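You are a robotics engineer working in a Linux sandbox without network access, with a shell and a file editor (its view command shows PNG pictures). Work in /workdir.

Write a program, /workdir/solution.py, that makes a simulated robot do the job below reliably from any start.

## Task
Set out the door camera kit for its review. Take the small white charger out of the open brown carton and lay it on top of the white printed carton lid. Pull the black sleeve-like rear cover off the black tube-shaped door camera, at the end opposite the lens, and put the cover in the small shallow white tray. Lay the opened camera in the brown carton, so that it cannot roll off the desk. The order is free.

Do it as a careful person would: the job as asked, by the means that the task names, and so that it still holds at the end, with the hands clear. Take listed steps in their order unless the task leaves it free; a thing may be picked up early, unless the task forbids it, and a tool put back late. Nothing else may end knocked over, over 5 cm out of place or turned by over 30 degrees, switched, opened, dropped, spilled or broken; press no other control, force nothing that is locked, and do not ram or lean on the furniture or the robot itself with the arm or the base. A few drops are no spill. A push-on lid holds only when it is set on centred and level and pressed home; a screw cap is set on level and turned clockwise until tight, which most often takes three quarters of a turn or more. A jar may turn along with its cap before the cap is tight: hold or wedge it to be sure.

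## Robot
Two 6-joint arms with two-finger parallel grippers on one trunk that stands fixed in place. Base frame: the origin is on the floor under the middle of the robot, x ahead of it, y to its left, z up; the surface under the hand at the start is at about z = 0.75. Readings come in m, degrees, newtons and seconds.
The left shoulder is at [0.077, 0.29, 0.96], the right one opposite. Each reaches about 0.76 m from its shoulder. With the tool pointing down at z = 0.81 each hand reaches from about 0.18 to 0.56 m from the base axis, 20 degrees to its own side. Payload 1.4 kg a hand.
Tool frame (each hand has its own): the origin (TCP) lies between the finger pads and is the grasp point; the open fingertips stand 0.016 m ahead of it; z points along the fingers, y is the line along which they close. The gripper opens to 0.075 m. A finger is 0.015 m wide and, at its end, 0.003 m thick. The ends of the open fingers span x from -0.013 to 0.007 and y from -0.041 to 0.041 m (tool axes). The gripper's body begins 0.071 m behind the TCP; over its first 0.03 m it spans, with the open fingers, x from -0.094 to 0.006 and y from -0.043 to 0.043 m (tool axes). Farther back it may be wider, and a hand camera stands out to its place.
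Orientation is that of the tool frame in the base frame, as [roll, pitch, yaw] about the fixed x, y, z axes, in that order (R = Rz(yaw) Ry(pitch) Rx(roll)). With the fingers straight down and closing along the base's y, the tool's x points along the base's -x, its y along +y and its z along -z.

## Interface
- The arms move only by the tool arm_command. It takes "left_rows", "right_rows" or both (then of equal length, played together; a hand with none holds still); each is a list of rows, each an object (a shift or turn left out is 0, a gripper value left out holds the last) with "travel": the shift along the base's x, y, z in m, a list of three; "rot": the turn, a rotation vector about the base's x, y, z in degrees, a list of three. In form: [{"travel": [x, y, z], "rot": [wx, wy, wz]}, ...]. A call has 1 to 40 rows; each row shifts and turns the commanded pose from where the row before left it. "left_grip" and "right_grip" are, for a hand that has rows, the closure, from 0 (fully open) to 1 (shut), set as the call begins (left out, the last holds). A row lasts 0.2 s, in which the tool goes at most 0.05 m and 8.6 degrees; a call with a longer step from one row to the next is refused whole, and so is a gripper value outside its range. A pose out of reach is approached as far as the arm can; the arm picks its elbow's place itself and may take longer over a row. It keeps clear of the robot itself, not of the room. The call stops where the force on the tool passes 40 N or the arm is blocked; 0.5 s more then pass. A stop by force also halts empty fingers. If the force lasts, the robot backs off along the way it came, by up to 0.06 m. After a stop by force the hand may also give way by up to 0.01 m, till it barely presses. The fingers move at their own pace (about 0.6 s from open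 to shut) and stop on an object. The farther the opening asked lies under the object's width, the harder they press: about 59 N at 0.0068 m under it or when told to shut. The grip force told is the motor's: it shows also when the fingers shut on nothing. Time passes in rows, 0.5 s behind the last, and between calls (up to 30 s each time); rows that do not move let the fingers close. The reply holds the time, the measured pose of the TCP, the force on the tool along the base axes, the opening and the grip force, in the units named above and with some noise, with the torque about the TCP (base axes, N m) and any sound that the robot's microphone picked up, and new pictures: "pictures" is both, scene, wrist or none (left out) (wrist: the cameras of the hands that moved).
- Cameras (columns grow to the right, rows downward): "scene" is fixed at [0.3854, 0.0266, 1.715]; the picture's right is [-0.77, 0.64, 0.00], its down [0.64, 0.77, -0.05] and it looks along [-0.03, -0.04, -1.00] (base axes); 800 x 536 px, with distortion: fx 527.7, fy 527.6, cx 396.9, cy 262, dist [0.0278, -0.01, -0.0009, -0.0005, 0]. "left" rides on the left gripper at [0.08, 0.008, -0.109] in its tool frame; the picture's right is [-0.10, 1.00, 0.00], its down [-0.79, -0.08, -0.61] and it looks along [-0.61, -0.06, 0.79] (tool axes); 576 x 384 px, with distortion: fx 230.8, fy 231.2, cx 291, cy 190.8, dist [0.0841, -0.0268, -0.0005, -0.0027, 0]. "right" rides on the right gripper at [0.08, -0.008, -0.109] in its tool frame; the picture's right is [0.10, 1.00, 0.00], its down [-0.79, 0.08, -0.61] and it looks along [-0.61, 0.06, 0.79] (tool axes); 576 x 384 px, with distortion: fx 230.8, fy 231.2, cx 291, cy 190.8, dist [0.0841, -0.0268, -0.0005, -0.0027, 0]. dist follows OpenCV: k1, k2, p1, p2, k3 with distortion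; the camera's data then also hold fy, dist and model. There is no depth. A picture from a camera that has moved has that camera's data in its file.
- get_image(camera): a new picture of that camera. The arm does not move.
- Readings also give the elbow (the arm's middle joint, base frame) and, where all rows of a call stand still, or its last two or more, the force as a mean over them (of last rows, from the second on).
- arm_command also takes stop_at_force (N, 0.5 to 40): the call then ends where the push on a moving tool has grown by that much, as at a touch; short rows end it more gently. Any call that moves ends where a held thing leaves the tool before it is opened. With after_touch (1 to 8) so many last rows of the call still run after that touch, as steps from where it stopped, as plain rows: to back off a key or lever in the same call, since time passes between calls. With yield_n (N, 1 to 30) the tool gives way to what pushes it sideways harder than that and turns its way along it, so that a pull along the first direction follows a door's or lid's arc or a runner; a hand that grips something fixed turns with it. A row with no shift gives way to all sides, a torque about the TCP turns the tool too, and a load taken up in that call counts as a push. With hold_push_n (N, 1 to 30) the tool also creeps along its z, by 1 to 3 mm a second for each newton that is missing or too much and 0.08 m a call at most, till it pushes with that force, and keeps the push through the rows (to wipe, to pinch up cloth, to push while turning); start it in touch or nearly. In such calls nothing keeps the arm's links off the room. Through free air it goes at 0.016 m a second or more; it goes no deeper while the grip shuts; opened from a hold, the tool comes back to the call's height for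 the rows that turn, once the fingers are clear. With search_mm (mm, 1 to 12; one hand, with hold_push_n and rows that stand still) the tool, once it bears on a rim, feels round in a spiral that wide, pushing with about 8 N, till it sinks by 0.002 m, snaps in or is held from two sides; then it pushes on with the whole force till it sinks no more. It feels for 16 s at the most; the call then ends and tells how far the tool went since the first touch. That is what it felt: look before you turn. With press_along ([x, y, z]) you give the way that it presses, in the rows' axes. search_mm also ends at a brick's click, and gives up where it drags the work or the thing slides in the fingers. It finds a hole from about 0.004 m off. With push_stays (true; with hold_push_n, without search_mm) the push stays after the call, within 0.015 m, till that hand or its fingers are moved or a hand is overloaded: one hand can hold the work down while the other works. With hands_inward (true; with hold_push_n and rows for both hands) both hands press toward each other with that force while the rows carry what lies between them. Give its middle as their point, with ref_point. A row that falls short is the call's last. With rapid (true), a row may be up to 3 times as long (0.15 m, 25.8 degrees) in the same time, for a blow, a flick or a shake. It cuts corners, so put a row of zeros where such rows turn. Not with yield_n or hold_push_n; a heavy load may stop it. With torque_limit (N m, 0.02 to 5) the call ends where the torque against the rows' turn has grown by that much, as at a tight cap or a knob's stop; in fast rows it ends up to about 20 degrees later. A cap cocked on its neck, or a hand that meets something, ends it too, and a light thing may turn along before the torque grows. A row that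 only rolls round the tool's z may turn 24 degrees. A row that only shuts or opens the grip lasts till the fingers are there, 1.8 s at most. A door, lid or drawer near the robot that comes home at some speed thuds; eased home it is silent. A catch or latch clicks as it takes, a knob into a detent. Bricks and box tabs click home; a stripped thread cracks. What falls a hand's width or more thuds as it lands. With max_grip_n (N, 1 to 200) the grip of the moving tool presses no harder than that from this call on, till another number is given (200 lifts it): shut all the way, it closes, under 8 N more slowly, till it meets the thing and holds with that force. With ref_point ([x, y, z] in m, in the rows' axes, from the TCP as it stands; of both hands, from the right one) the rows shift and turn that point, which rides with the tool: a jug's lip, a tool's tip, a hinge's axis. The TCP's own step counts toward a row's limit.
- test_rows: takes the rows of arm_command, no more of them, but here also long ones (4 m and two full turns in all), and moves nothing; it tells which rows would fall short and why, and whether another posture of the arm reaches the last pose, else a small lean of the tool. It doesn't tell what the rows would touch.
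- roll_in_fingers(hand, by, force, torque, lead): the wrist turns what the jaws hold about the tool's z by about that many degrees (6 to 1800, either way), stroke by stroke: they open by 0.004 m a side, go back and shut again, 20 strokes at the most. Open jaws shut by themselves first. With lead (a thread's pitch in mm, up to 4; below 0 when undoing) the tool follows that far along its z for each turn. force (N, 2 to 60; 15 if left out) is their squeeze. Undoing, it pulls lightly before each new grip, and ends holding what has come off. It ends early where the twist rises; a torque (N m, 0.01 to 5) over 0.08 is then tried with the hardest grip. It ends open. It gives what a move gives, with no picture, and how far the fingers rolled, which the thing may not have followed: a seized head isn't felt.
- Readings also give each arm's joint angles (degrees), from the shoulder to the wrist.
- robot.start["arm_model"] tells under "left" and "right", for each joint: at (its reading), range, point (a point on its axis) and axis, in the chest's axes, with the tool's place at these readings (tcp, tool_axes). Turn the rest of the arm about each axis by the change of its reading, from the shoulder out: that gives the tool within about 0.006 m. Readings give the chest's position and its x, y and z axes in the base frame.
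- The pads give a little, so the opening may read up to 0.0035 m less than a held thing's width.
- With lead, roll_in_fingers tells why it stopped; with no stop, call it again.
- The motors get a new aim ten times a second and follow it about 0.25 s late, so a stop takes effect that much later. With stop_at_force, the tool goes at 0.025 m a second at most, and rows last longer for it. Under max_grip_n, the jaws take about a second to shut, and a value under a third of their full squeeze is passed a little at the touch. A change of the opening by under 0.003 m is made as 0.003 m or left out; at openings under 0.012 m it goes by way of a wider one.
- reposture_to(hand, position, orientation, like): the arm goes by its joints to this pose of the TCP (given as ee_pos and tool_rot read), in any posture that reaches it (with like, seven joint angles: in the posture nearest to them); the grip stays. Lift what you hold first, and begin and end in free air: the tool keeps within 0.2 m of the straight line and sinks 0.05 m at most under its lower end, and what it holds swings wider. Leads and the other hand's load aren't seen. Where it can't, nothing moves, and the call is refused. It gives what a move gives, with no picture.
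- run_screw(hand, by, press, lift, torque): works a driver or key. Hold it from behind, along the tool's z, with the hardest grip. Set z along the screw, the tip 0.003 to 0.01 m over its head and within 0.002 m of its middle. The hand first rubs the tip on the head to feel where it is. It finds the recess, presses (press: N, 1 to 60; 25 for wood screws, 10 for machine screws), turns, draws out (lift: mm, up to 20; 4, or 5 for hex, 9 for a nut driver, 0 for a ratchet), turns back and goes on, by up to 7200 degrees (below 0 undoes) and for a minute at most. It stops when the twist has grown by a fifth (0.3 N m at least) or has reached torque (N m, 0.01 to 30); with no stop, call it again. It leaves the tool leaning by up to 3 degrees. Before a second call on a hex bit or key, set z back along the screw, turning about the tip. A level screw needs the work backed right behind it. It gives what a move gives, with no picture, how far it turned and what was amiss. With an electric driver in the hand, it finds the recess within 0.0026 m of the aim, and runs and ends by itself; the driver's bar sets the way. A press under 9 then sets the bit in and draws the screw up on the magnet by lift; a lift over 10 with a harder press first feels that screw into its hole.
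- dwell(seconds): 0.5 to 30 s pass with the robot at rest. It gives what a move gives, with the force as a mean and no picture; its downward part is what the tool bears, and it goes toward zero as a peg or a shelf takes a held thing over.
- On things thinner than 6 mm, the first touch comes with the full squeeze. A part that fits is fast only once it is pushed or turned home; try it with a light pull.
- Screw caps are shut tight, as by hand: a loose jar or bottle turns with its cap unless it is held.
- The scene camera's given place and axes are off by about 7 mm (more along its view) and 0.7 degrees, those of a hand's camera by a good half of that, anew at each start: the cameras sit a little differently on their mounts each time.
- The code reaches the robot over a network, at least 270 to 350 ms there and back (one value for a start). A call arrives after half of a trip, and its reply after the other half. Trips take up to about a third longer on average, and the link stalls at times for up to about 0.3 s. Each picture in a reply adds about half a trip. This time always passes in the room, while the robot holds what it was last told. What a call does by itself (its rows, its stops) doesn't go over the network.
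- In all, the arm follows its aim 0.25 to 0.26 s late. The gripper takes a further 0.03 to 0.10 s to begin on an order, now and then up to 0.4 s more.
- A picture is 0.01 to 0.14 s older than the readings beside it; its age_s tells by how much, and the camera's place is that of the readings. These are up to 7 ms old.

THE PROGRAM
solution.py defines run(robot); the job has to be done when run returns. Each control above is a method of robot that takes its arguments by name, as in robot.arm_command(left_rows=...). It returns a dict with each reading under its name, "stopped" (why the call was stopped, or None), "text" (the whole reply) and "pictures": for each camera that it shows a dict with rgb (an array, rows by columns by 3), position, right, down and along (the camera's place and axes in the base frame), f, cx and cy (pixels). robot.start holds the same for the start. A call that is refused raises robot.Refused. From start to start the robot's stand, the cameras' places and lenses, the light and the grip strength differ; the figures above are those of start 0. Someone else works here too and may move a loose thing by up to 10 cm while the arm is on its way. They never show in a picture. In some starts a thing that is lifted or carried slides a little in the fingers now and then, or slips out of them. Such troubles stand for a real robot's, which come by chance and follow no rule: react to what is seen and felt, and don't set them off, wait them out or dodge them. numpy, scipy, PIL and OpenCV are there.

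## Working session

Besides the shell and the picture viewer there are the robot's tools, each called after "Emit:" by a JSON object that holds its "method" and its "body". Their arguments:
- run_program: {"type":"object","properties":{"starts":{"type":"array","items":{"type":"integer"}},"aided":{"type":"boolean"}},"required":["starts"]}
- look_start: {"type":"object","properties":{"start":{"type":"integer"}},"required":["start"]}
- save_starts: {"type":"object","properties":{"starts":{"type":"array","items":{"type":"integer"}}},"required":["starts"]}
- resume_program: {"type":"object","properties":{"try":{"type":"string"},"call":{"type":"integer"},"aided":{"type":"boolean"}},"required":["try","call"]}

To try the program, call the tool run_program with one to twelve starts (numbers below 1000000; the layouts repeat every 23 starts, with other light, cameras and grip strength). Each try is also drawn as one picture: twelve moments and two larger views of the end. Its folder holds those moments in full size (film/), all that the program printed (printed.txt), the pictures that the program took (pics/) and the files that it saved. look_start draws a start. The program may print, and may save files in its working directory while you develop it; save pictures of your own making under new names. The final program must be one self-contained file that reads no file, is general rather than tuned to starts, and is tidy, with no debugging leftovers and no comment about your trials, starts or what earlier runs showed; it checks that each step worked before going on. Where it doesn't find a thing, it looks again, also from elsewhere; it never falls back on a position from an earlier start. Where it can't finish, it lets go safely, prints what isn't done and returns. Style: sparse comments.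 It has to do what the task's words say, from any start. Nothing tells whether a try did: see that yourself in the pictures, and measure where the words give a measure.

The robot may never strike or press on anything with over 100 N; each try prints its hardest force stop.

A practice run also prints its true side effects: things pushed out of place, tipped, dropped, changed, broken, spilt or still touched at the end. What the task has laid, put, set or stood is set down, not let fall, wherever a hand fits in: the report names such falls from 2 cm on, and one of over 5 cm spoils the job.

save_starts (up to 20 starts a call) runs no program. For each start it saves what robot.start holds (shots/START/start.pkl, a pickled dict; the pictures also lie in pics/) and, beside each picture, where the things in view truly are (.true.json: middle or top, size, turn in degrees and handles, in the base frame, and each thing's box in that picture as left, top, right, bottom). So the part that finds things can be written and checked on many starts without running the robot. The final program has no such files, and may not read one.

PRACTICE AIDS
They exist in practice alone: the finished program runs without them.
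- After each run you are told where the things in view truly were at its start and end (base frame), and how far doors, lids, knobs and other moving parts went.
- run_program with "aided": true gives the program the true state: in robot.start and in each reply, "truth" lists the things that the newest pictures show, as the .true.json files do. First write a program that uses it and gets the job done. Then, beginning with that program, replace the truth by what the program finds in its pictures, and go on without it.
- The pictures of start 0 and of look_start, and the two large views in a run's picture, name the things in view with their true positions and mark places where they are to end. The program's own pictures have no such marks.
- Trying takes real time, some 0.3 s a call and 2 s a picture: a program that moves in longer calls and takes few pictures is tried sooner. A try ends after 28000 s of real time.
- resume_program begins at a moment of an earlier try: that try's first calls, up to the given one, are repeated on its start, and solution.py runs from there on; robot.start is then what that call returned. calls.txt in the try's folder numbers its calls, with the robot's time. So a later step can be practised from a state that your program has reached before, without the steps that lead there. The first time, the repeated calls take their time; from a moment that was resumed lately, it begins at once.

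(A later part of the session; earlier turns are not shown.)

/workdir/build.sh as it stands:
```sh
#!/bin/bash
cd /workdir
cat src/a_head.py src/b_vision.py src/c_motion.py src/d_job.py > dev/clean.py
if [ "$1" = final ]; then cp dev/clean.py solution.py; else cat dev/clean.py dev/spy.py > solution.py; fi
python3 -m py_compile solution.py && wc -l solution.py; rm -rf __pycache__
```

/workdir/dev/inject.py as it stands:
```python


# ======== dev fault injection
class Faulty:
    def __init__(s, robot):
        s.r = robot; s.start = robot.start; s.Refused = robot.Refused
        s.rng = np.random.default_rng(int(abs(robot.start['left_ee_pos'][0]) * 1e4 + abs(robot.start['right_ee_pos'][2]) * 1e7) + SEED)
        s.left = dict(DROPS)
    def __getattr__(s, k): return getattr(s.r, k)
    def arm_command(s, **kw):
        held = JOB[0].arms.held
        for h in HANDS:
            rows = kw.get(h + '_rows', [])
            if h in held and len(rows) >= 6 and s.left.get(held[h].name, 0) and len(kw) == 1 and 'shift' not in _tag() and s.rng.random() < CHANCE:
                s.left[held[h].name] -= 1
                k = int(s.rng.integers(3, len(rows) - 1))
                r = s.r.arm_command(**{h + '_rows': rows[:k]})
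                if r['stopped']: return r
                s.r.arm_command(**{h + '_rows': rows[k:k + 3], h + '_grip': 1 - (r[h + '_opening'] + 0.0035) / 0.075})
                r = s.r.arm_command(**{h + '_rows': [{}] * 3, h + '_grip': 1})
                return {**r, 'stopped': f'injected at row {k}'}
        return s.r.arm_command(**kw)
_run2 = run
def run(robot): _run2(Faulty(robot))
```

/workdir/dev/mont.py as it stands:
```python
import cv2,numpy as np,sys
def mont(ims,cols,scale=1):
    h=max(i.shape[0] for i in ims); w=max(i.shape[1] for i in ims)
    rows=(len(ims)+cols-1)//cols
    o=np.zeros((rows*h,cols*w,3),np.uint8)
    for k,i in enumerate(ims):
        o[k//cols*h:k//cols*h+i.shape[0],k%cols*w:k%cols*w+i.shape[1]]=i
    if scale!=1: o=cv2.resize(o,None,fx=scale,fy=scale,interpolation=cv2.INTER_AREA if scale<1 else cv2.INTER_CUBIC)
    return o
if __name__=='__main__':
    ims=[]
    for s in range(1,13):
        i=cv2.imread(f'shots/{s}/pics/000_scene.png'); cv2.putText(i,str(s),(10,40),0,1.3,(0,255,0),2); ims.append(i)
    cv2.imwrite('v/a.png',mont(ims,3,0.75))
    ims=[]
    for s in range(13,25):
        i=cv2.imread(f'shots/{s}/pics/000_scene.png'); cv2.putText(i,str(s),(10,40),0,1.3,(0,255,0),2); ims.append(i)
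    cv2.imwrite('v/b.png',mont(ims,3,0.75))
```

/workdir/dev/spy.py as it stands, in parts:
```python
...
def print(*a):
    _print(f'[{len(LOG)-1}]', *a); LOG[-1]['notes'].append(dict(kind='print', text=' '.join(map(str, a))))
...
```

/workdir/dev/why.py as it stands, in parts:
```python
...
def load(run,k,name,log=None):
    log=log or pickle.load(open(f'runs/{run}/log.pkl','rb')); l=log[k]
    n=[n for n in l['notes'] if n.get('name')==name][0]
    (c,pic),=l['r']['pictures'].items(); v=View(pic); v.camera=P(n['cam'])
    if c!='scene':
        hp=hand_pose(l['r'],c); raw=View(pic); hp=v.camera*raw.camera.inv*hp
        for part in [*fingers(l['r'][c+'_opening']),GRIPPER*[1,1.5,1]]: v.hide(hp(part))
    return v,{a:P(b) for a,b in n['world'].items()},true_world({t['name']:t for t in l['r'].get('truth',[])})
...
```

```bash
cd /workdir && cat dev/pl.py dev/ends.py && python3 dev/pl.py '017*'; python3 dev/ends.py '017*'
```

```text
"""pl.py GLOB: placements and scores summary"""
from vis import *
import sys,glob,pickle
for run in sorted(glob.glob('runs/'+sys.argv[1]),key=lambda r:(r[5:8],int(r.split('start')[1]))):
    log=pickle.load(open(run+'/log.pkl','rb')); T={}; s=run[9:]; sc={}
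    for k,l in enumerate(log):
        r=l['r']; now={t['name']:t for t in r.get('truth',[])}; T.update(now); w=true_world(T) if T else {}
        if 'lay/release' in l['tag']:
            h='left' if 'left_grip' in l['kw'] else 'right'; rel=hand_pose(r,h); n=l['tag'].split('/')[0].split(':')[1]; pend=n
            lag=(r[h+'_ee_pos'][2]-l['aim'][h][0][2])*1000; steps=sum('lay/settle' in x['tag'] for x in log[max(0,k-7):k])
        if 'confirm/inspect' in l['tag'] and l['tag'].endswith('view') and l['tag'].startswith('put_down') and l['tag'].split('inspect:')[1].split('/')[0] not in BOXES and w:
            b=w[GOALS[n]]; B=Pose(b.p,turn(45))
            s+=f" |{n[:4]} tcp{np.round(B.inv(rel.p)*1000).astype(int)} lag{lag:.0f}/{steps} end{np.round(B.inv(w[n].p)*1000).astype(int) if n in w else ''}"
        for x in l['notes']:
            if x['kind'] in('fit','track'): sc.setdefault((x.get('name') or 'T'+l['tag'][:9][-4:])[:6]+('S' if 'scene' in r['pictures'] else ''),[]).append(x['score'])
    print(s.replace('  ',' ').replace('  ',' ').replace('[ ','['))
    if '-s' in sys.argv: print('     ',' '.join(f'{k}={min(v):.2f}' for k,v in sorted(sc.items())))
"""ends.py GLOB : last scene picture of each run, rectified to the desk"""
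from vis import *
from mont import mont
import sys,glob,json,re
ims=[]
for run in sorted(glob.glob('runs/'+sys.argv[1]),key=lambda r:(r[5:8],int(r.split('start')[1]))):
    f=sorted(glob.glob(run+'/pics/*scene.png'))[-1]; d=json.load(open(f[:-4]+'.json')); d['rgb']=cv2.imread(f)[:,:,::-1]
    d={k:(np.array(v) if isinstance(v,list) else v) for k,v in d.items()}
    v=View(d); gx=np.arange(-.3,.3,.0009); gy=np.arange(-.19,.2,.0009)
    P=Pose([.47,.02,.77],turn(45))(np.stack(np.broadcast_arrays(gx[None],-gy[:,None]-.03,0.),-1))
    im=v.sample(v.project(P))[0][:,:,::-1]-8; im=np.ascontiguousarray((255*(np.clip(im,0,255)/255)**.7).astype(np.uint8))
    cv2.putText(im,run[5:],(5,22),0,0.8,(0,255,255),2); ims.append(im)
c=min(4,len(ims)); cv2.imwrite('v/a.png',mont(ims,c,min(1,1700/c/ims[0].shape[1])))
start23 |char tcp[11 -6 41] lag14/5 end[-3 3 33] |open tcp[-8 -3 20] lag13/5 end[11 -1 19] |cove tcp[3 1 25] lag12/5 end[-11 1 17]
start25 |char tcp[8 3 42] lag12/5 end[-5 -2 33] |open tcp[9 -4 22] lag7/5 end[22 -2 19] |cove tcp[8 -5 14] lag9/5 end[5 -1 17]
start26 |char tcp[-6 -9 50] lag16/5 end[-9 -2 33] |open tcp[-14 -11 29] lag-5/4 end[10 -13 19] |cove tcp[11 6 41] lag8/5 end[14 10 17]
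start27 |char tcp[9 -6 40] lag13/5 end[-3 1 33] |open tcp[-7 -4 25] lag13/5 end[11 -6 19] |cove tcp[3 -2 21] lag10/5 end[-8 -4 17]
```

View /workdir/runs/017_start23/film.png

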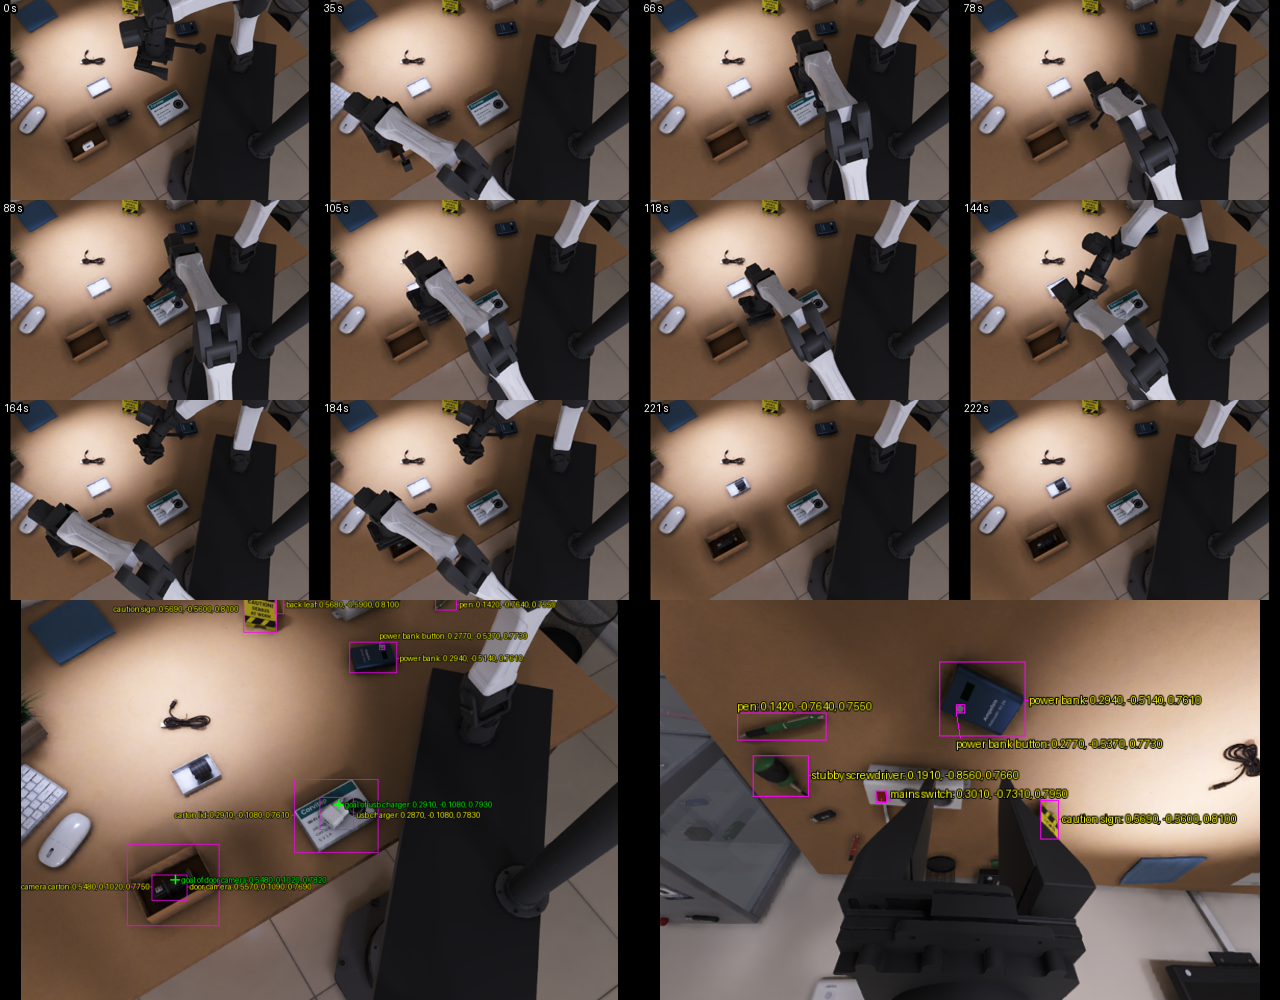

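```bash
cd /workdir && cat > inj.sh <<'EOF'
#!/bin/bash
# inj.sh SEED CHANCE DROPS
cd /workdir; ./build.sh >/dev/null
echo -e "\nSEED=$1; CHANCE=$2; DROPS=$3" >> solution.py; cat dev/inject.py >> solution.py; python3 -m py_compile solution.py; rm -rf __pycache__; wc -l solution.py
EOF
chmod +x inj.sh; ./inj.sh 1 0.4 '{"charger":1,"camera":0,"opened camera":1,"cover":1}'
```

```text
1270 solution.py
```

Emit:
{"method": "run_program", "body": {"starts": [28,29,30,31], "aided": true}}

```text
start 28: the program ran to its end; ended at 269 s after 95 calls; force stops 0; side effects: door camera was dropped, not set down; picture: runs/018_start28/film.png
truly, at the start (base frame, m): usb charger middle [0.575, 0.217, 0.779], turned -135.0 degrees; carton lid middle [0.325, 0.0, 0.761], turned -135.0 degrees; door camera middle [0.503, 0.088, 0.767], turned 131.0 degrees; camera carton middle [0.586, 0.206, 0.775], turned -135.0 degrees; fisheye lens middle [0.472, 0.059, 0.765], turned -19.0 degrees; camera antenna middle [0.477, 0.08, 0.757], turned to 0.9 degrees (shut 0.0, open 90.0); rear cover middle [0.52, 0.105, 0.769], turned 131.0 degrees; power bank middle [0.329, -0.408, 0.761], turned -65.0 degrees; parts tray middle [0.622, -0.028, 0.755], turned -135.0 degrees
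truly, at the end (base frame, m): usb charger middle [0.319, -0.007, 0.783], turned 151.0 degrees; carton lid middle [0.325, -0.002, 0.761], turned -135.0 degrees; door camera middle [0.587, 0.187, 0.769], turned -103.0 degrees; camera carton middle [0.583, 0.206, 0.775], turned -135.0 degrees; power bank button middle [0.312, -0.431, 0.773], slid to -0.0 (shut 0.0, open 0.002); mains switch middle [0.337, -0.625, 0.795], turned to -11.0 degrees (shut -11.0, open 11.0); power bank middle [0.329, -0.408, 0.761], turned -65.0 degrees; pen middle [0.177, -0.658, 0.755], turned -115.0 degrees; stubby screwdriver middle [0.226, -0.749, 0.766], turned -25.0 degrees; usb stick middle [0.318, -0.813, 0.754], turned -105.0 degrees; back leaf middle [0.604, -0.484, 0.81], turned to 28.0 degrees (shut 0.0, open 28.0); caution sign middle [0.604, -0.454, 0.81], turned 179.0 degrees
truly, parts that move: camera antenna turns from 0 (shut) to 90 (open) degrees: 0.9 at the start, 0.7 to 1.4 on the way, 1.4 at the end; back leaf turns from 0 (shut) to 28 (open) degrees: 28 at the start, 28 to 28 on the way, 28 at the end; power bank button slides from 0 (shut) to 2 (open) mm: -0 at the start, -0 to -0 on the way, -0 at the end; left mouse button turns from 0 (shut) to 2 (open) degrees: -0 at the start, -0 to -0 on the way, -0 at the end; right mouse button turns from 0 (shut) to 2 (open) degrees: -0 at the start, -0 to -0 on the way, -0 at the end; down arrow key slides from 0 (shut) to 2 (open) mm: -0 at the start, -0 to -0 on the way, -0 at the end; right control key slides from 0 (shut) to 2 (open) mm: -0 at the start, -0 to -0 on the way, -0 at the end; left arrow key slides from 0 (shut) to 2 (open) mm: -0 at the start, -0 to -0 on the way, -0 at the end
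[50] Looking again: the opened camera slipped out.
[52] Looking again: the cover slipped out.
[58] Looking again: the opened camera does not lie under the hand as expected.
[64] Looking again: the opened camera is not where it was thought to be.
calls 92 cpu 51

start 29: the program ran to its end; ended at 231 s after 80 calls; force stops 0; side effects: none; picture: runs/018_start29/film.png
truly, at the start (base frame, m): usb charger middle [0.539, 0.182, 0.779], turned -135.0 degrees; carton lid middle [0.29, -0.035, 0.761], turned -135.0 degrees; door camera middle [0.467, 0.052, 0.767], turned 131.0 degrees; camera carton middle [0.551, 0.171, 0.775], turned -135.0 degrees; fisheye lens middle [0.437, 0.023, 0.765], turned -19.0 degrees; focus ring middle [0.444, 0.03, 0.765], turned to 60.0 degrees (shut 0.0, open 120.0); camera antenna middle [0.441, 0.045, 0.757], turned to 0.9 degrees (shut 0.0, open 90.0); rear cover middle [0.485, 0.069, 0.769], turned 131.0 degrees; parts tray middle [0.587, -0.064, 0.755], turned -135.0 degrees; power bank middle [0.294, -0.443, 0.761], turned -65.0 degrees
truly, at the end (base frame, m): usb charger middle [0.274, -0.044, 0.783], turned -60.0 degrees; carton lid middle [0.29, -0.035, 0.761], turned -135.0 degrees; door camera middle [0.57, 0.174, 0.769], turned 132.0 degrees; camera carton middle [0.551, 0.171, 0.775], turned -135.0 degrees; power bank button middle [0.277, -0.467, 0.773], slid to -0.0 (shut 0.0, open 0.002); power bank middle [0.294, -0.443, 0.761], turned -65.0 degrees; mains switch middle [0.301, -0.66, 0.795], turned to -11.0 degrees (shut -11.0, open 11.0); pen middle [0.141, -0.693, 0.755], turned -115.0 degrees; stubby screwdriver middle [0.191, -0.785, 0.766], turned -25.0 degrees; caution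 sign middle [0.569, -0.489, 0.81], turned 179.0 degrees; back leaf middle [0.568, -0.519, 0.81], turned to 28.0 degrees (shut 0.0, open 28.0); usb stick middle [0.283, -0.849, 0.754], turned -105.0 degrees
truly, parts that move: focus ring turns from 0 (shut) to 120 (open) degrees: 60 at the start, 58.1 to 60 on the way, 58.1 at the end; camera antenna turns from 0 (shut) to 90 (open) degrees: 0.9 at the start, 0.2 to 0.9 on the way, 0.9 at the end; back leaf turns from 0 (shut) to 28 (open) degrees: 28 at the start, 28 to 28 on the way, 28 at the end; left mouse button turns from 0 (shut) to 2 (open) degrees: -0 at the start, -0 to -0 on the way, -0 at the end; right mouse button turns from 0 (shut) to 2 (open) degrees: -0 at the start, -0 to -0 on the way, -0 at the end; down arrow key slides from 0 (shut) to 2 (open) mm: -0 at the start, -0 to -0 on the way, -0 at the end; left arrow key slides from 0 (shut) to 2 (open) mm: -0 at the start, -0 to -0 on the way, -0 at the end; right control key slides from 0 (shut) to 2 (open) mm: -0 at the start, -0 to -0 on the way, -0 at the end
[47] While pulling, the cover slipped out.
[76] Looking again: the cover slipped out.
calls 79 cpu 57

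start 30: the program ran to its end; ended at 221 s after 93 calls; force stops 0; side effects: door camera was dropped, not set down; picture: runs/018_start30/film.png
truly, at the start (base frame, m): usb charger middle [0.575, 0.217, 0.779], turned -135.0 degrees; carton lid middle [0.325, 0.0, 0.761], turned -135.0 degrees; door camera middle [0.503, 0.088, 0.767], turned 131.0 degrees; camera carton middle [0.586, 0.206, 0.775], turned -135.0 degrees; fisheye lens middle [0.472, 0.059, 0.765], turned -19.0 degrees; focus ring middle [0.479, 0.066, 0.765], turned to 60.0 degrees (shut 0.0, open 120.0); camera antenna middle [0.477, 0.08, 0.757], turned to 0.9 degrees (shut 0.0, open 90.0); rear cover middle [0.52, 0.105, 0.769], turned 131.0 degrees; parts tray middle [0.622, -0.028, 0.755], turned -135.0 degrees; power bank middle [0.329, -0.408, 0.761], turned -65.0 degrees; power bank button middle [0.312, -0.431, 0.773], slid to -0.0 (shut 0.0, open 0.002)
truly, at the end (base frame, m): usb charger middle [0.32, 0.003, 0.783], turned 142.0 degrees; carton lid middle [0.323, 0.001, 0.761], turned -135.0 degrees; door camera middle [0.574, 0.209, 0.769], turned 135.0 degrees; camera carton middle [0.584, 0.205, 0.775], turned -134.0 degrees; power bank button middle [0.312, -0.431, 0.773], slid to -0.0 (shut 0.0, open 0.002); mains switch middle [0.337, -0.625, 0.795], turned to -11.0 degrees (shut -11.0, open 11.0); power bank middle [0.329, -0.408, 0.761], turned -65.0 degrees; pen middle [0.177, -0.658, 0.755], turned -115.0 degrees; stubby screwdriver middle [0.226, -0.749, 0.766], turned -25.0 degrees; usb stick middle [0.318, -0.813, 0.754], turned -105.0 degrees; back leaf middle [0.604, -0.484, 0.81], turned to 28.0 degrees (shut 0.0, open 28.0);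 caution sign middle [0.604, -0.454, 0.81], turned 179.0 degrees
truly, parts that move: focus ring turns from 0 (shut) to 120 (open) degrees: 60 at the start, 59 to 60 on the way, 59 at the end; camera antenna turns from 0 (shut) to 90 (open) degrees: 0.9 at the start, 0.4 to 1.6 on the way, 1.6 at the end; power bank button slides from 0 (shut) to 2 (open) mm: -0 at the start, -0 to -0 on the way, -0 at the end; mains switch turns from -11 (shut) to 11 (open) degrees: -11 at the start, -11 to -11 on the way, -11 at the end; back leaf turns from 0 (shut) to 28 (open) degrees: 28 at the start, 28 to 28 on the way, 28 at the end; right arrow key slides from 0 (shut) to 2 (open) mm: -0 at the start, -0 to -0 on the way, -0 at the end; left mouse button turns from 0 (shut) to 2 (open) degrees: -0 at the start, -0 to -0 on the way, -0 at the end; scroll wheel turns from 0 (shut) to 360 (open) degrees: -0 at the start, -0 to -0 on the way, -0 at the end
[52] Looking again: the cover slipped out.
[56] Looking again: the opened camera slipped out.
calls 90 cpu 25

start 31: the program ran to its end; ended at 237 s after 102 calls; force stops 0; side effects: door camera was dropped, not set down; picture: runs/018_start31/film.png
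truly, at the start (base frame, m): usb charger middle [0.539, 0.182, 0.779], turned -135.0 degrees; carton lid middle [0.29, -0.035, 0.761], turned -135.0 degrees; door camera middle [0.467, 0.052, 0.767], turned 131.0 degrees; camera carton middle [0.551, 0.171, 0.775], turned -135.0 degrees; fisheye lens middle [0.437, 0.023, 0.765], turned -19.0 degrees; focus ring middle [0.444, 0.03, 0.765], turned to 60.0 degrees (shut 0.0, open 120.0); camera antenna middle [0.441, 0.045, 0.757], turned to 0.9 degrees (shut 0.0, open 90.0); rear cover middle [0.485, 0.069, 0.769], turned 131.0 degrees; parts tray middle [0.587, -0.064, 0.755], turned -135.0 degrees; power bank middle [0.294, -0.443, 0.761], turned -65.0 degrees
truly, at the end (base frame, m): usb charger middle [0.284, -0.032, 0.791], turned -132.0 degrees; carton lid middle [0.29, -0.035, 0.761], turned -135.0 degrees; door camera middle [0.55, 0.159, 0.769], turned 136.0 degrees; camera carton middle [0.544, 0.17, 0.775], turned -135.0 degrees; power bank button middle [0.277, -0.467, 0.773], slid to -0.0 (shut 0.0, open 0.002); power bank middle [0.294, -0.443, 0.761], turned -65.0 degrees; mains switch middle [0.301, -0.66, 0.795], turned to -11.0 degrees (shut -11.0, open 11.0); pen middle [0.141, -0.693, 0.755], turned -115.0 degrees; stubby screwdriver middle [0.191, -0.785, 0.766], turned -25.0 degrees; back leaf middle [0.568, -0.519, 0.81], turned to 28.0 degrees (shut 0.0, open 28.0); caution sign middle [0.569, -0.489, 0.81], turned 179.0 degrees; usb stick middle [0.283, -0.849, 0.754], turned -105.0 degrees
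truly, parts that move: focus ring turns from 0 (shut) to 120 (open) degrees: 60 at the start, 58.4 to 60 on the way, 58.4 at the end; camera antenna turns from 0 (shut) to 90 (open) degrees: 0.9 at the start, 0.2 to 1.1 on the way, 1 at the end; back leaf turns from 0 (shut) to 28 (open) degrees: 28 at the start, 28 to 28 on the way, 28 at the end; power bank button slides from 0 (shut) to 2 (open) mm: -0 at the start, -0 to -0 on the way, -0 at the end; left mouse button turns from 0 (shut) to 2 (open) degrees: -0 at the start, -0 to -0 on the way, -0 at the end; scroll wheel turns from 0 (shut) to 360 (open) degrees: -0 at the start, -0 to -0 on the way, -0 at the end; right mouse button turns from 0 (shut) to 2 (open) degrees: -0 at the start, -0 to -0 on the way, -0 at the end; down arrow key slides from 0 (shut) to 2 (open) mm: -0 at the start, -0 to -0 on the way, -0 at the end
[14] Looking again: the charger slipped out.
[66] Looking again: the opened camera slipped out.
[68] Looking again: the cover slipped out.
calls 97 cpu 25
```

```bash
cd /workdir; python3 dev/ends.py '018*'; cp v/a.png v/ends.png; python3 dev/lv.py 018_start28 46 92
```

```text
48 pull_cover/shift   pop
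50 pd:opened camera/line_up/confirm/inspect:carton/travel  !!Looking again: the opened camera slipped out. injected at row 27 
52 pd:cover/line_up/confirm/inspect:tray/travel  !!Looking again: the cover slipped out. injected at row 3 
54 survey/view  |carton 0.84 d[-4 15 0] h1 |lid 1.01 d[-1 15 0] h0 |tray 0.97 [ 0.617 -0.01   0.75 ] |charge 0.00 |onlid 1.00 d[1 9 0] h164 |opened 0.75 [ 0.281 -0.006  0.801] |cover 0.91 d[ 0 19 -1] h-2  
56 pick:opened camera/plan_grasp/confirm/inspect:opened camera/view  |lid 0.98 d[ 0 -16  3] h1 |opened 0.53 d[-315 -212  33] h140 |opened 0.53 d[-315 -212  33] h140  
58 pick:opened camera/follow/view  |track 0.55 d[-305 -224  25] h54 !!Looking again: the opened camera does not lie under the hand as expected.  
60 survey/view  |carton 0.83 d[-4 15 0] h0 |lid 1.01 d[-1 15 0] h0 |tray 0.97 [ 0.617 -0.01   0.75 ] |charge 0.00 |onlid 1.00 d[1 8 0] h164 |opened 0.81 [ 0.281 -0.006  0.801] |cover 0.97 d[ 0 19 -1] h-1  
62 pick:opened camera/plan_grasp/confirm/inspect:opened camera/view  |lid 0.98 d[ 0 -16  3] h1 |opened 0.53 d[-315 -212  33] h-150 |opened 0.54 d[-211 -204 -18] h-143  
64 pick:opened camera/plan_grasp/confirm/inspect:opened camera/view  |lid 0.98 d[ 1 -16  3] h1 |opened 0.39 d[-214 -213  6] h-120 |opened 0.43 d[-215 -215  7] h-128 !!Looking again: the opened camera is not where it was thought to be.  
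66 survey/view  |carton 0.84 d[-4 15 0] h0 |lid 1.01 d[-1 15 0] h0 |tray 0.97 [ 0.617 -0.01   0.75 ] |charge 0.00 |onlid 1.00 d[0 9 0] h164 |opened 0.67 [0.582 0.202 0.769] |cover 0.97 d[ 0 19 -1] h2  
68 pick:cover/plan_grasp/confirm/inspect:cover/view  |cover 0.95 d[-10  2 -6] h-2  
71 pick:cover/follow/view  |track 0.92 d[-3 3 -7] h-2  
73 pick:cover/follow/view  |track 0.95 d[-1 3 -6] h-1  
78 pd:cover/line_up/confirm/inspect:tray/view  |tray 1.04 d[-9 -3 -4] h-1  
81 pd:cover/line_up/view  |track 0.98 d[-2 -4 -4] h-2  
89 pd:cover/confirm/inspect:cover/view  |tray 0.91 d[-7 -6 -3] h-1 |cover 0.94 d[ 5 -2 -6] h-2  
91 survey/view  |carton 0.84 d[-4 15 0] h0 |lid 1.01 d[-1 15 0] h0 |tray 0.86 [ 0.616 -0.006  0.75 ] |charge 0.00 |onlid 1.00 d[1 9 0] h164 |opened 0.75 [0.582 0.201 0.769] |cover 0.81 [ 0.609 -0.011  0.767]  
```

View /workdir/v/ends.png

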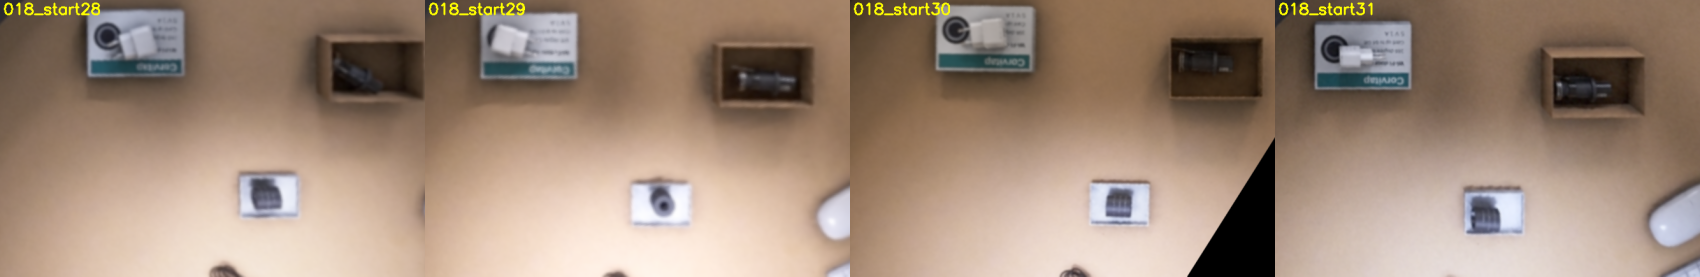

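View /workdir/v/a.png

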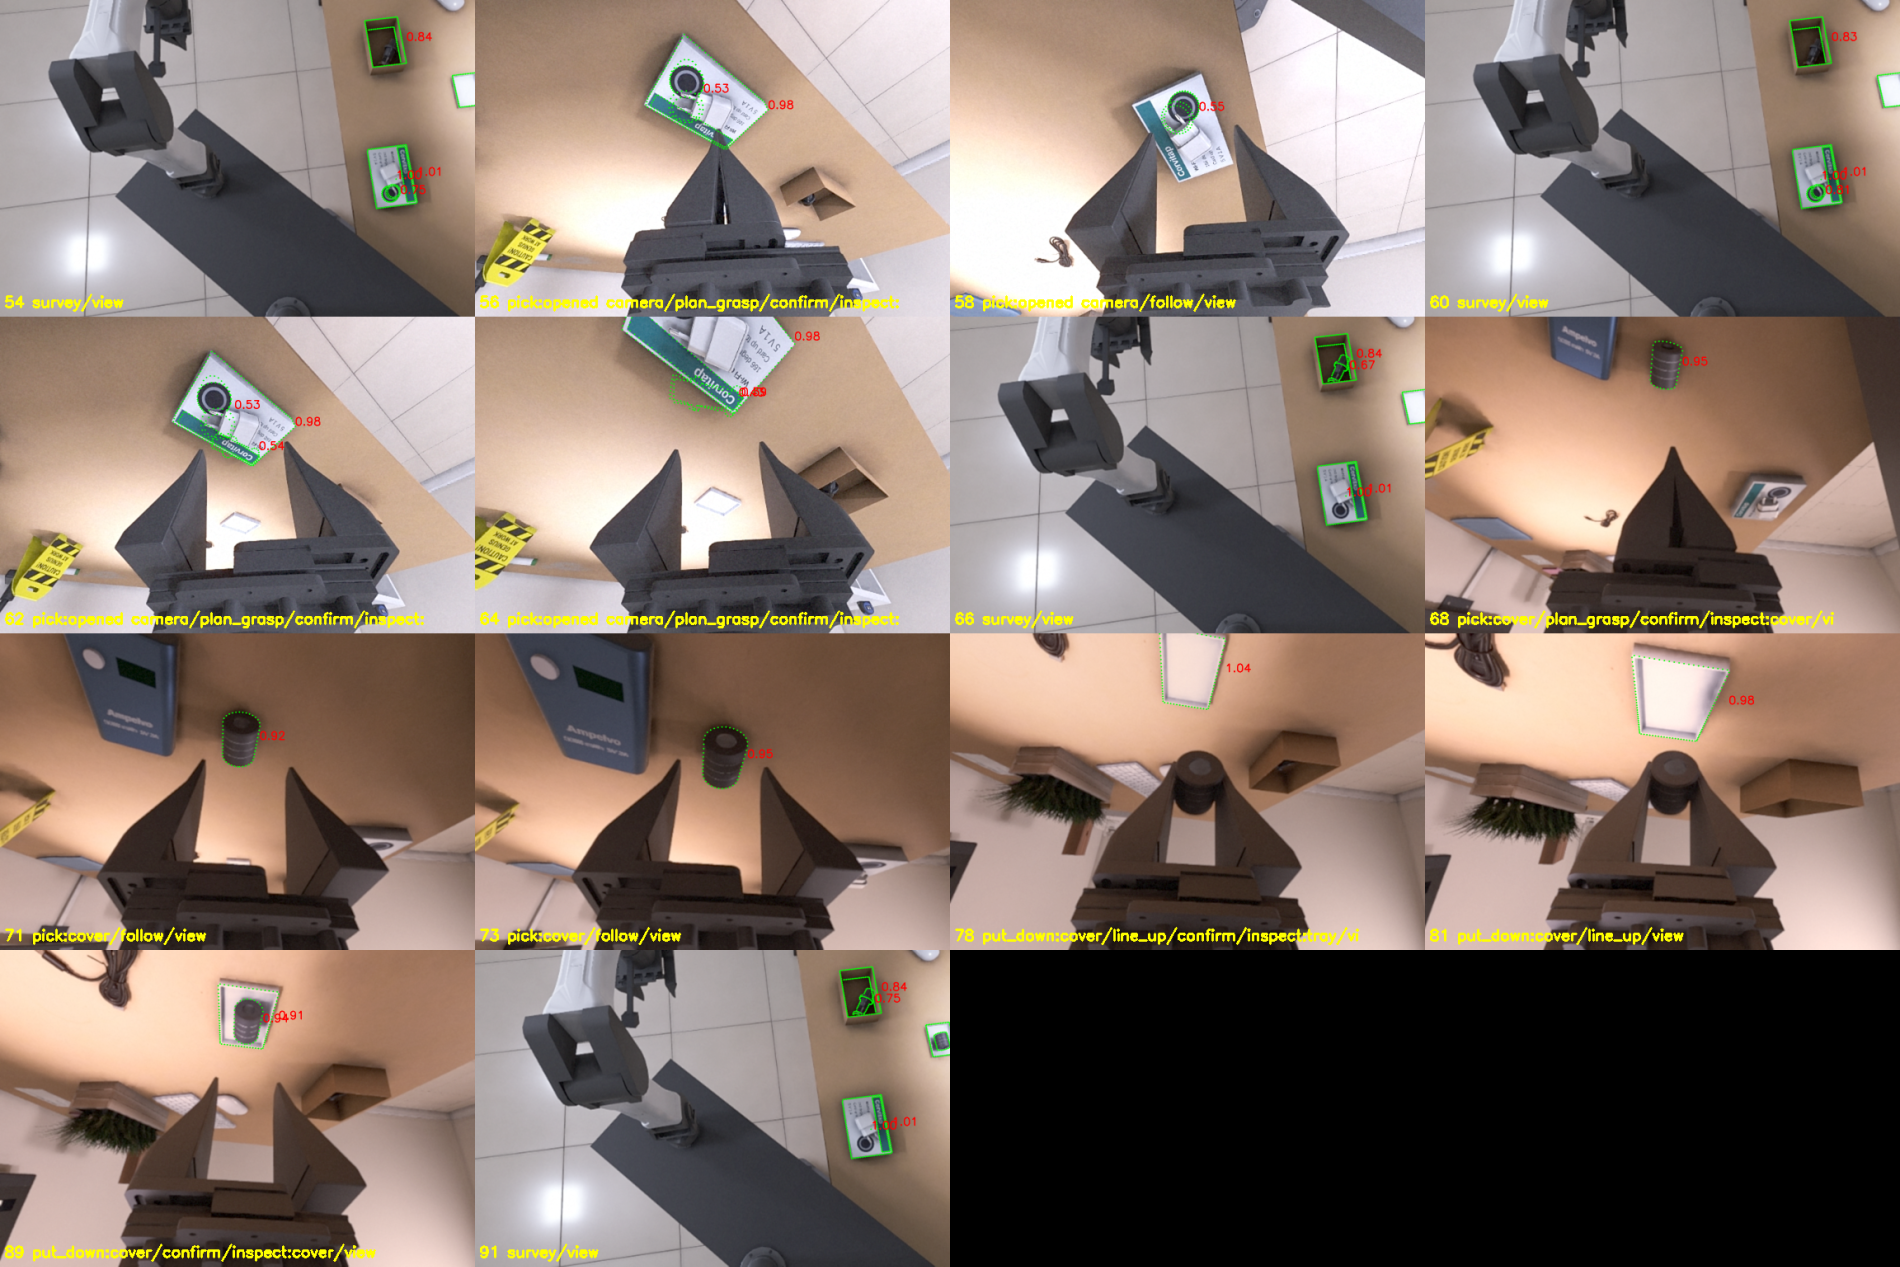

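```bash
cd /workdir && python3 dev/lv.py 018_start29 38 80 -v | cut -c1-260; grep -n "" runs/018_start29/calls.txt | sed -n 44,52p | cut -c1-300
```

```text
38 pull_cover/take_cover/travel  l[ 0.463 -0.038  0.851] lag[-1 -1  2] o24.1 F[0 0 1]  
39 pull_cover/take_cover/travel  r[ 0.441 -0.146  0.875] lag[ 2 -1  6] o64.1 F[ 0 -1  3]  
40 pull_cover/take_cover/settle  r[ 0.44  -0.145  0.869] lag[ 2 -1  5] o64.1 F[ 0 -1  2]  
41 pull_cover/take_cover/view  |track 0.79 d[-2 5 1] h-169  
42 pull_cover/take_cover/settle  r[ 0.441 -0.107  0.86 ] lag[-1 -2  4] o64.1 F[-2 -1  3]  
43 pull_cover/take_cover/view  |track 0.83 d[2 2 2] h177  
44 pull_cover/take_cover/settle  r[ 0.443 -0.093  0.855] lag[-4 -1  1] o64.1 F[-5 -3  3]  
45 pull_cover/take_cover/settle  r[ 0.449 -0.084  0.857] lag[-4 -1  2] o64.1 F[-4 -2  1]  
46 pull_cover/take_cover/grip  r[ 0.45  -0.084  0.857] lag[-3 -1  2] o30.4 F[-3 -1  1]  
47 pull_cover/shift  r[ 0.442 -0.132  0.865] lag[ 9 31 -9] o0.0 F[0 0 1] !!While pulling, the cover slipped out. stopped in row 12 (right hand): the held thing left the tool; the commanded pose is now the measured one pop
48 pd:opened camera/line_up/confirm/inspect:carton/stand_by  r[ 0.24  -0.5    0.979] lag[ 0  0 -1] o0.0 F[-2  2 -3]  
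49 pd:opened camera/line_up/confirm/inspect:carton/travel  l[0.538 0.18  0.907] lag[-3 -5  2] o22.9 F[-7  1 -2]  
50 pd:opened camera/line_up/confirm/inspect:carton/view  |carton 0.76 d[ 6 7 -1] h-1  
51 pd:opened camera/line_up/travel  l[0.55  0.171 0.834] lag[-2 -4  6] o22.9 F[-4  0  1]  
52 pd:opened camera/line_up/settle  l[0.549 0.173 0.824] lag[-6 -6  2] o22.9 F[-5  2  0]  
53 pd:opened camera/line_up/view  |track 0.77 d[-1 2 1] h-1  
54 pd:opened camera/lay/settle  l[0.548 0.171 0.825] lag[-4 -4 -3] o22.0 F[ 2  0 -2]  
55 pd:opened camera/lay/settle  l[0.546 0.17  0.806] lag[-5 -3  2] o22.0 F[ 4 -1  0]  
56 pd:opened camera/lay/settle  l[0.548 0.169 0.788] lag[-4 -4  5] o22.0 F[-5  2  0]  
57 pd:opened camera/lay/settle  l[0.548 0.168 0.774] lag[-2 -5  7] o22.0 F[-5  2  1]  
58 pd:opened camera/lay/settle  l[0.548 0.169 0.77 ] lag[-1 -5 11] o22.0 F[-6  2  3]  
59 pd:opened camera/lay/release  l[0.548 0.17  0.77 ] lag[-1 -4 11] o34.9 F[1 0 1]  
60 pd:opened camera/confirm/inspect:opened camera/travel  l[0.545 0.179 0.914] lag[-3 -8  9] o34.9 F[-8  2 -1]  
61 pd:opened camera/confirm/inspect:opened camera/view  |carton 0.78 d[-2 1 0] h-1 |opened 0.79 d[-4 0 -2] h-4  
62 survey/stand_by  l[0.236 0.495 0.979] lag[-4 -5 -1] o34.9 F[-1 -2 -1]  
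63 survey/view  |carton 0.89 d[ 4 12 0] h-1 |lid 1.03 d[ 4 14 0] h-0 |tray 0.99 [ 0.588 -0.05   0.75 ] |charge 0.00 |onlid 1.00 d[-10  5  0] h15 |opened 0.81 [0.577 0.188 0.769] |cover 0.91 [ 0.478 -0.032  0.768]  
64 pick:cover/plan_grasp/confirm/inspect:cover/travel  r[ 0.464 -0.031  0.912] lag[0 0 7] o0.0 F[-2 -1  1]  
65 pick:cover/plan_grasp/confirm/inspect:cover/view  |cover 1.00 d[ 0 10 0] h65  
66 pick:cover/travel  r[ 0.476 -0.033  0.834] lag[2 1 7] o59.6 F[-3  0  2]  
67 pick:cover/settle  r[ 0.474 -0.032  0.826] lag[2 2 6] o59.6 F[0 0 2]  
68 pick:cover/follow/view  |track 0.96 d[-1 6 0] h84  
69 pick:cover/settle  r[ 0.472 -0.038  0.787] lag[0 0 0] o59.6 F[2 2 0]  
70 pick:cover/follow/view  |track 0.96 d[-1 5 0] h60  
71 pick:cover/sink/settle  r[ 0.471 -0.04   0.773] lag[-3 -3 -9] o59.6 F[ 5  4 -1]  
72 pick:cover/sink/settle  r[ 0.474 -0.037  0.773] lag[-3 -3 -8] o59.6 F[ 5  2 -2]  
73 pick:cover/grip  r[ 0.474 -0.037  0.773] lag[-2 -2 -8] o30.1 F[3 2 0]  
74 pd:cover/line_up/confirm/inspect:tray/travel  r[ 0.554 -0.081  0.889] lag[ -4   0 -10] o30.1 F[-1  0 -2]  
75 pd:cover/line_up/confirm/inspect:tray/view  |tray 0.99 d[1 2 5] h0  
76 pd:cover/line_up/travel  r[ 0.587 -0.065  0.851] lag[-1 -1 17] o0.0 F[ 6  3 -1] !!Looking again: the cover slipped out. injected at row 3 
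77 survey/stand_by  r[ 0.24  -0.499  0.989] lag[0 1 9] o0.0 F[-2  2 -2]  
78 survey/view  |carton 0.89 d[ 4 11 0] h-1 |lid 1.03 d[ 4 14 0] h-0 |tray 0.92 [ 0.589 -0.049  0.75 ] |charge 0.00 |onlid 1.00 d[-10  5  0] h15 |opened 0.82 [0.576 0.189 0.769] |cover 0.86 [ 0.583 -0.044  0.77 ]  
44:44 121.2 s arm_command
45:45 122.4 s arm_command
46:46 124.2 s arm_command
47:47 127.6 s arm_command
48:48 134.9 s arm_command
49:49 141.6 s arm_command
50:50 142.7 s arm_command
51:51 145.7 s arm_command
52:52 146.7 s arm_command
```

View /workdir/v/a.png

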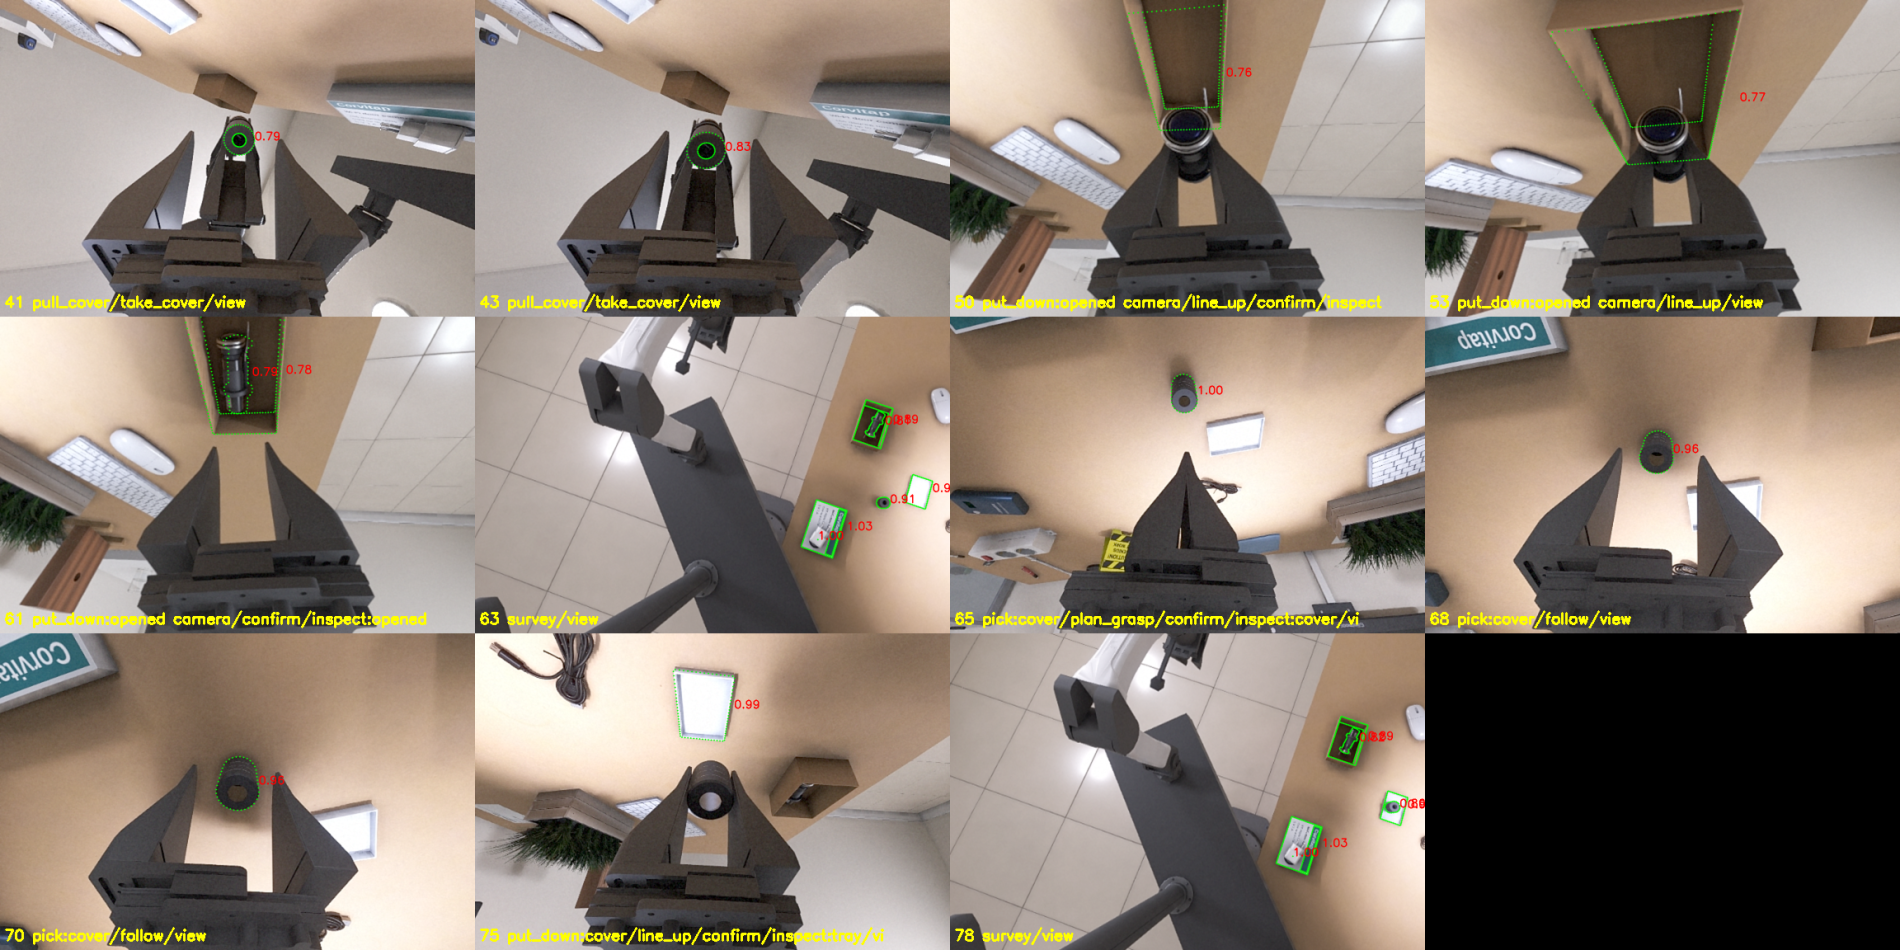

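```bash
cd /workdir && cat > dev/slips.py <<'EOF'
from vis import *
import sys,glob,pickle
for run in sorted(sum([glob.glob('runs/'+g) for g in sys.argv[1:]],[])):
    try: log=pickle.load(open(run+'/log.pkl','rb'))
    except Exception: continue
    last={}
    for k,l in enumerate(log):
        r=l['r']
        if 'left_opening' not in r: continue
        if 'left the tool' in (r.get('stopped') or ''):
            h='left' if 'left hand' in r['stopped'] else 'right'
            print(run[5:],k,l['tag'][-44:],r['stopped'][:18],'grip',r[h+'_gripper_force'],'prev',last[h+'_gripper_force'],'o',r[h+'_opening'],'z',last[h+'_ee_pos'][2],'->',r[h+'_ee_pos'][2],'dt',round(r['clock']-last['clock'],1),r.get('heard'))
        last=r
EOF
python3 dev/slips.py '0*'; python3 dev/lv.py 018_start29 8 28 -v | cut -c1-200; python3 - <<'EOF'
import pickle,glob,numpy as np
for run in sorted(glob.glob('/workdir/runs/01[2378]*')):
    log=pickle.load(open(run+'/log.pkl','rb'))
    for k,l in enumerate(log):
        if l['tag']=='pull_cover/shift':
            a,b=log[k-1]['r'],l['r']
            print(run[-12:],k,'R',a['right_opening'],a['right_gripper_force'],'->',b['right_opening'],b['right_gripper_force'],'L',a['left_opening'],a['left_gripper_force'],'->',b['left_opening'],b['left_gripper_force'],b['heard'])
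EOF
```

```text
8 pick:charger/settle  l[0.534 0.189 0.822] lag[ 1 -2  6] o68.0 F[ 0 -1  0]  
9 pick:charger/follow/view  |track 0.97 d[ 1 0 -1] h-2  
10 pick:charger/sink/settle  l[0.528 0.191 0.799] lag[-2 -2  0] o68.0 F[-1  0  0]  
11 pick:charger/sink/settle  l[0.531 0.19  0.799] lag[-3 -2  5] o68.0 F[-4  1  1]  
12 pick:charger/sink/settle  l[0.532 0.191 0.795] lag[-2 -2  5] o68.0 F[-5  1  0]  
13 pick:charger/grip  l[0.533 0.191 0.793] lag[-1 -2  4] o37.4 F[-8  1  0]  
14 pd:charger/line_up/confirm/inspect:lid/travel  l[ 0.284 -0.02   0.899] lag[-2  3 -6] o37.4 F[ 0 -1 -1]  
15 pd:charger/line_up/confirm/inspect:lid/view  |lid 1.00 d[-2 -4 3] h-1  
16 pd:charger/line_up/travel  l[ 0.284 -0.039  0.88 ] lag[ 2 -3  4] o37.4 F[-1  0  1]  
17 pd:charger/line_up/settle  l[ 0.282 -0.035  0.874] lag[ 1 -1  3] o37.4 F[-5  5  0]  
18 pd:charger/line_up/view  |track 0.89 d[ 0 -3 1] h-1  
19 pd:charger/lay/settle  l[ 0.286 -0.037  0.874] lag[0 1 1] o37.4 F[ 0 -1  0]  
20 pd:charger/lay/settle  l[ 0.289 -0.042  0.849] lag[ 1 -2  4] o37.4 F[ 0 -1  1]  
21 pd:charger/lay/settle  l[ 0.288 -0.038  0.829] lag[ 1 -1  3] o37.4 F[-1 -1  1]  
22 pd:charger/lay/settle  l[ 0.288 -0.039  0.824] lag[ 1 -1 10] o37.4 F[-3  3  2]  
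23 pd:charger/lay/release  l[ 0.287 -0.039  0.825] lag[ 0 -1 11] o49.3 F[ 0 -1  1]  
24 pd:charger/confirm/inspect:charger/travel  l[ 0.288 -0.036  0.898] lag[-2  2 -7] o49.3 F[ 0  0 -2]  
25 pd:charger/confirm/inspect:charger/view  |lid 1.00 d[-2 -4 3] h-2 |charge 0.26 d[ 52 -26 -13] h-29 |onlid 1.00 d[-3 -6 3] h13  
26 survey/stand_by  l[0.241 0.498 0.977] lag[ 1 -2 -3] o49.3 F[-2 -3 -2]  
27 survey/view  |carton 0.87 d[ 4 12 0] h-0 |lid 1.03 d[ 4 14 0] h-0 |tray 0.99 [ 0.588 -0.05   0.75 ] |charge 0.00 |onlid 1.00 d[-11  5  0] h15 |camera 0.50 [ 0.301 -0.05   0.789] |camera 0.79 [0.471
/012_start14 49 R 0.0304 52.2 -> 0.0304 51.7 L 0.0218 52.1 -> 0.0218 51.8 pop
/012_start15 67 R 0.0301 57.1 -> 0.0297 57.3 L 0.0217 56.8 -> 0.022 57.2 pop
/012_start16 48 R 0.0304 57.1 -> 0.0304 57.2 L 0.0218 57.2 -> 0.0218 56.9 pop
s/012_start3 50 R 0.0303 56.9 -> 0.0303 56.8 L 0.024 57.4 -> 0.0218 56.4 pop
/013_start15 109 R 0.0304 56.5 -> 0.0304 57.2 L 0.022 55.6 -> 0.022 56.4 pop
/013_start17 50 R 0.0307 54.3 -> 0.0307 54.1 L 0.0218 53.9 -> 0.0218 54.0 pop
/013_start18 49 R 0.0302 50.6 -> 0.0299 49.9 L 0.0218 51.0 -> 0.0221 50.8 pop
/013_start20 50 R 0.0304 52.1 -> 0.0304 50.6 L 0.022 53.2 -> 0.022 52.8 pop
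/013_start21 45 R 0.0306 56.9 -> 0.0306 57.6 L 0.0219 56.8 -> 0.0219 57.0 pop
/013_start22 50 R 0.0302 50.3 -> 0.03 49.4 L 0.0219 50.3 -> 0.0219 50.6 pop
/017_start23 48 R 0.0304 59.7 -> 0.0297 58.9 L 0.0238 59.3 -> 0.0217 59.3 pop
/017_start25 49 R 0.03 59.5 -> 0.03 59.0 L 0.0218 58.7 -> 0.0218 58.9 pop
/017_start26 50 R 0.0302 56.3 -> 0.0302 57.0 L 0.0245 56.6 -> 0.0245 56.8 pop
/017_start27 50 R 0.03 55.1 -> 0.0298 55.1 L 0.0219 55.0 -> 0.0219 54.6 pop
/018_start28 48 R 0.0304 57.6 -> 0.0304 57.4 L 0.0217 58.3 -> 0.0217 58.2 pop
/018_start29 47 R 0.0304 53.0 -> 0.0 41.0 L 0.0241 53.1 -> 0.0239 53.0 pop
/018_start30 51 R 0.0298 59.5 -> 0.0298 58.9 L 0.022 59.1 -> 0.022 58.9 pop
/018_start31 62 R 0.0299 54.9 -> 0.0296 55.1 L 0.024 54.9 -> 0.0236 55.6 popTraceback (most recent call last):
  File "/workdir/dev/slips.py", line 8, in <module>
    r=l['r']
      ~^^^^^
TypeError: tuple indices must be integers or slices, not str
```

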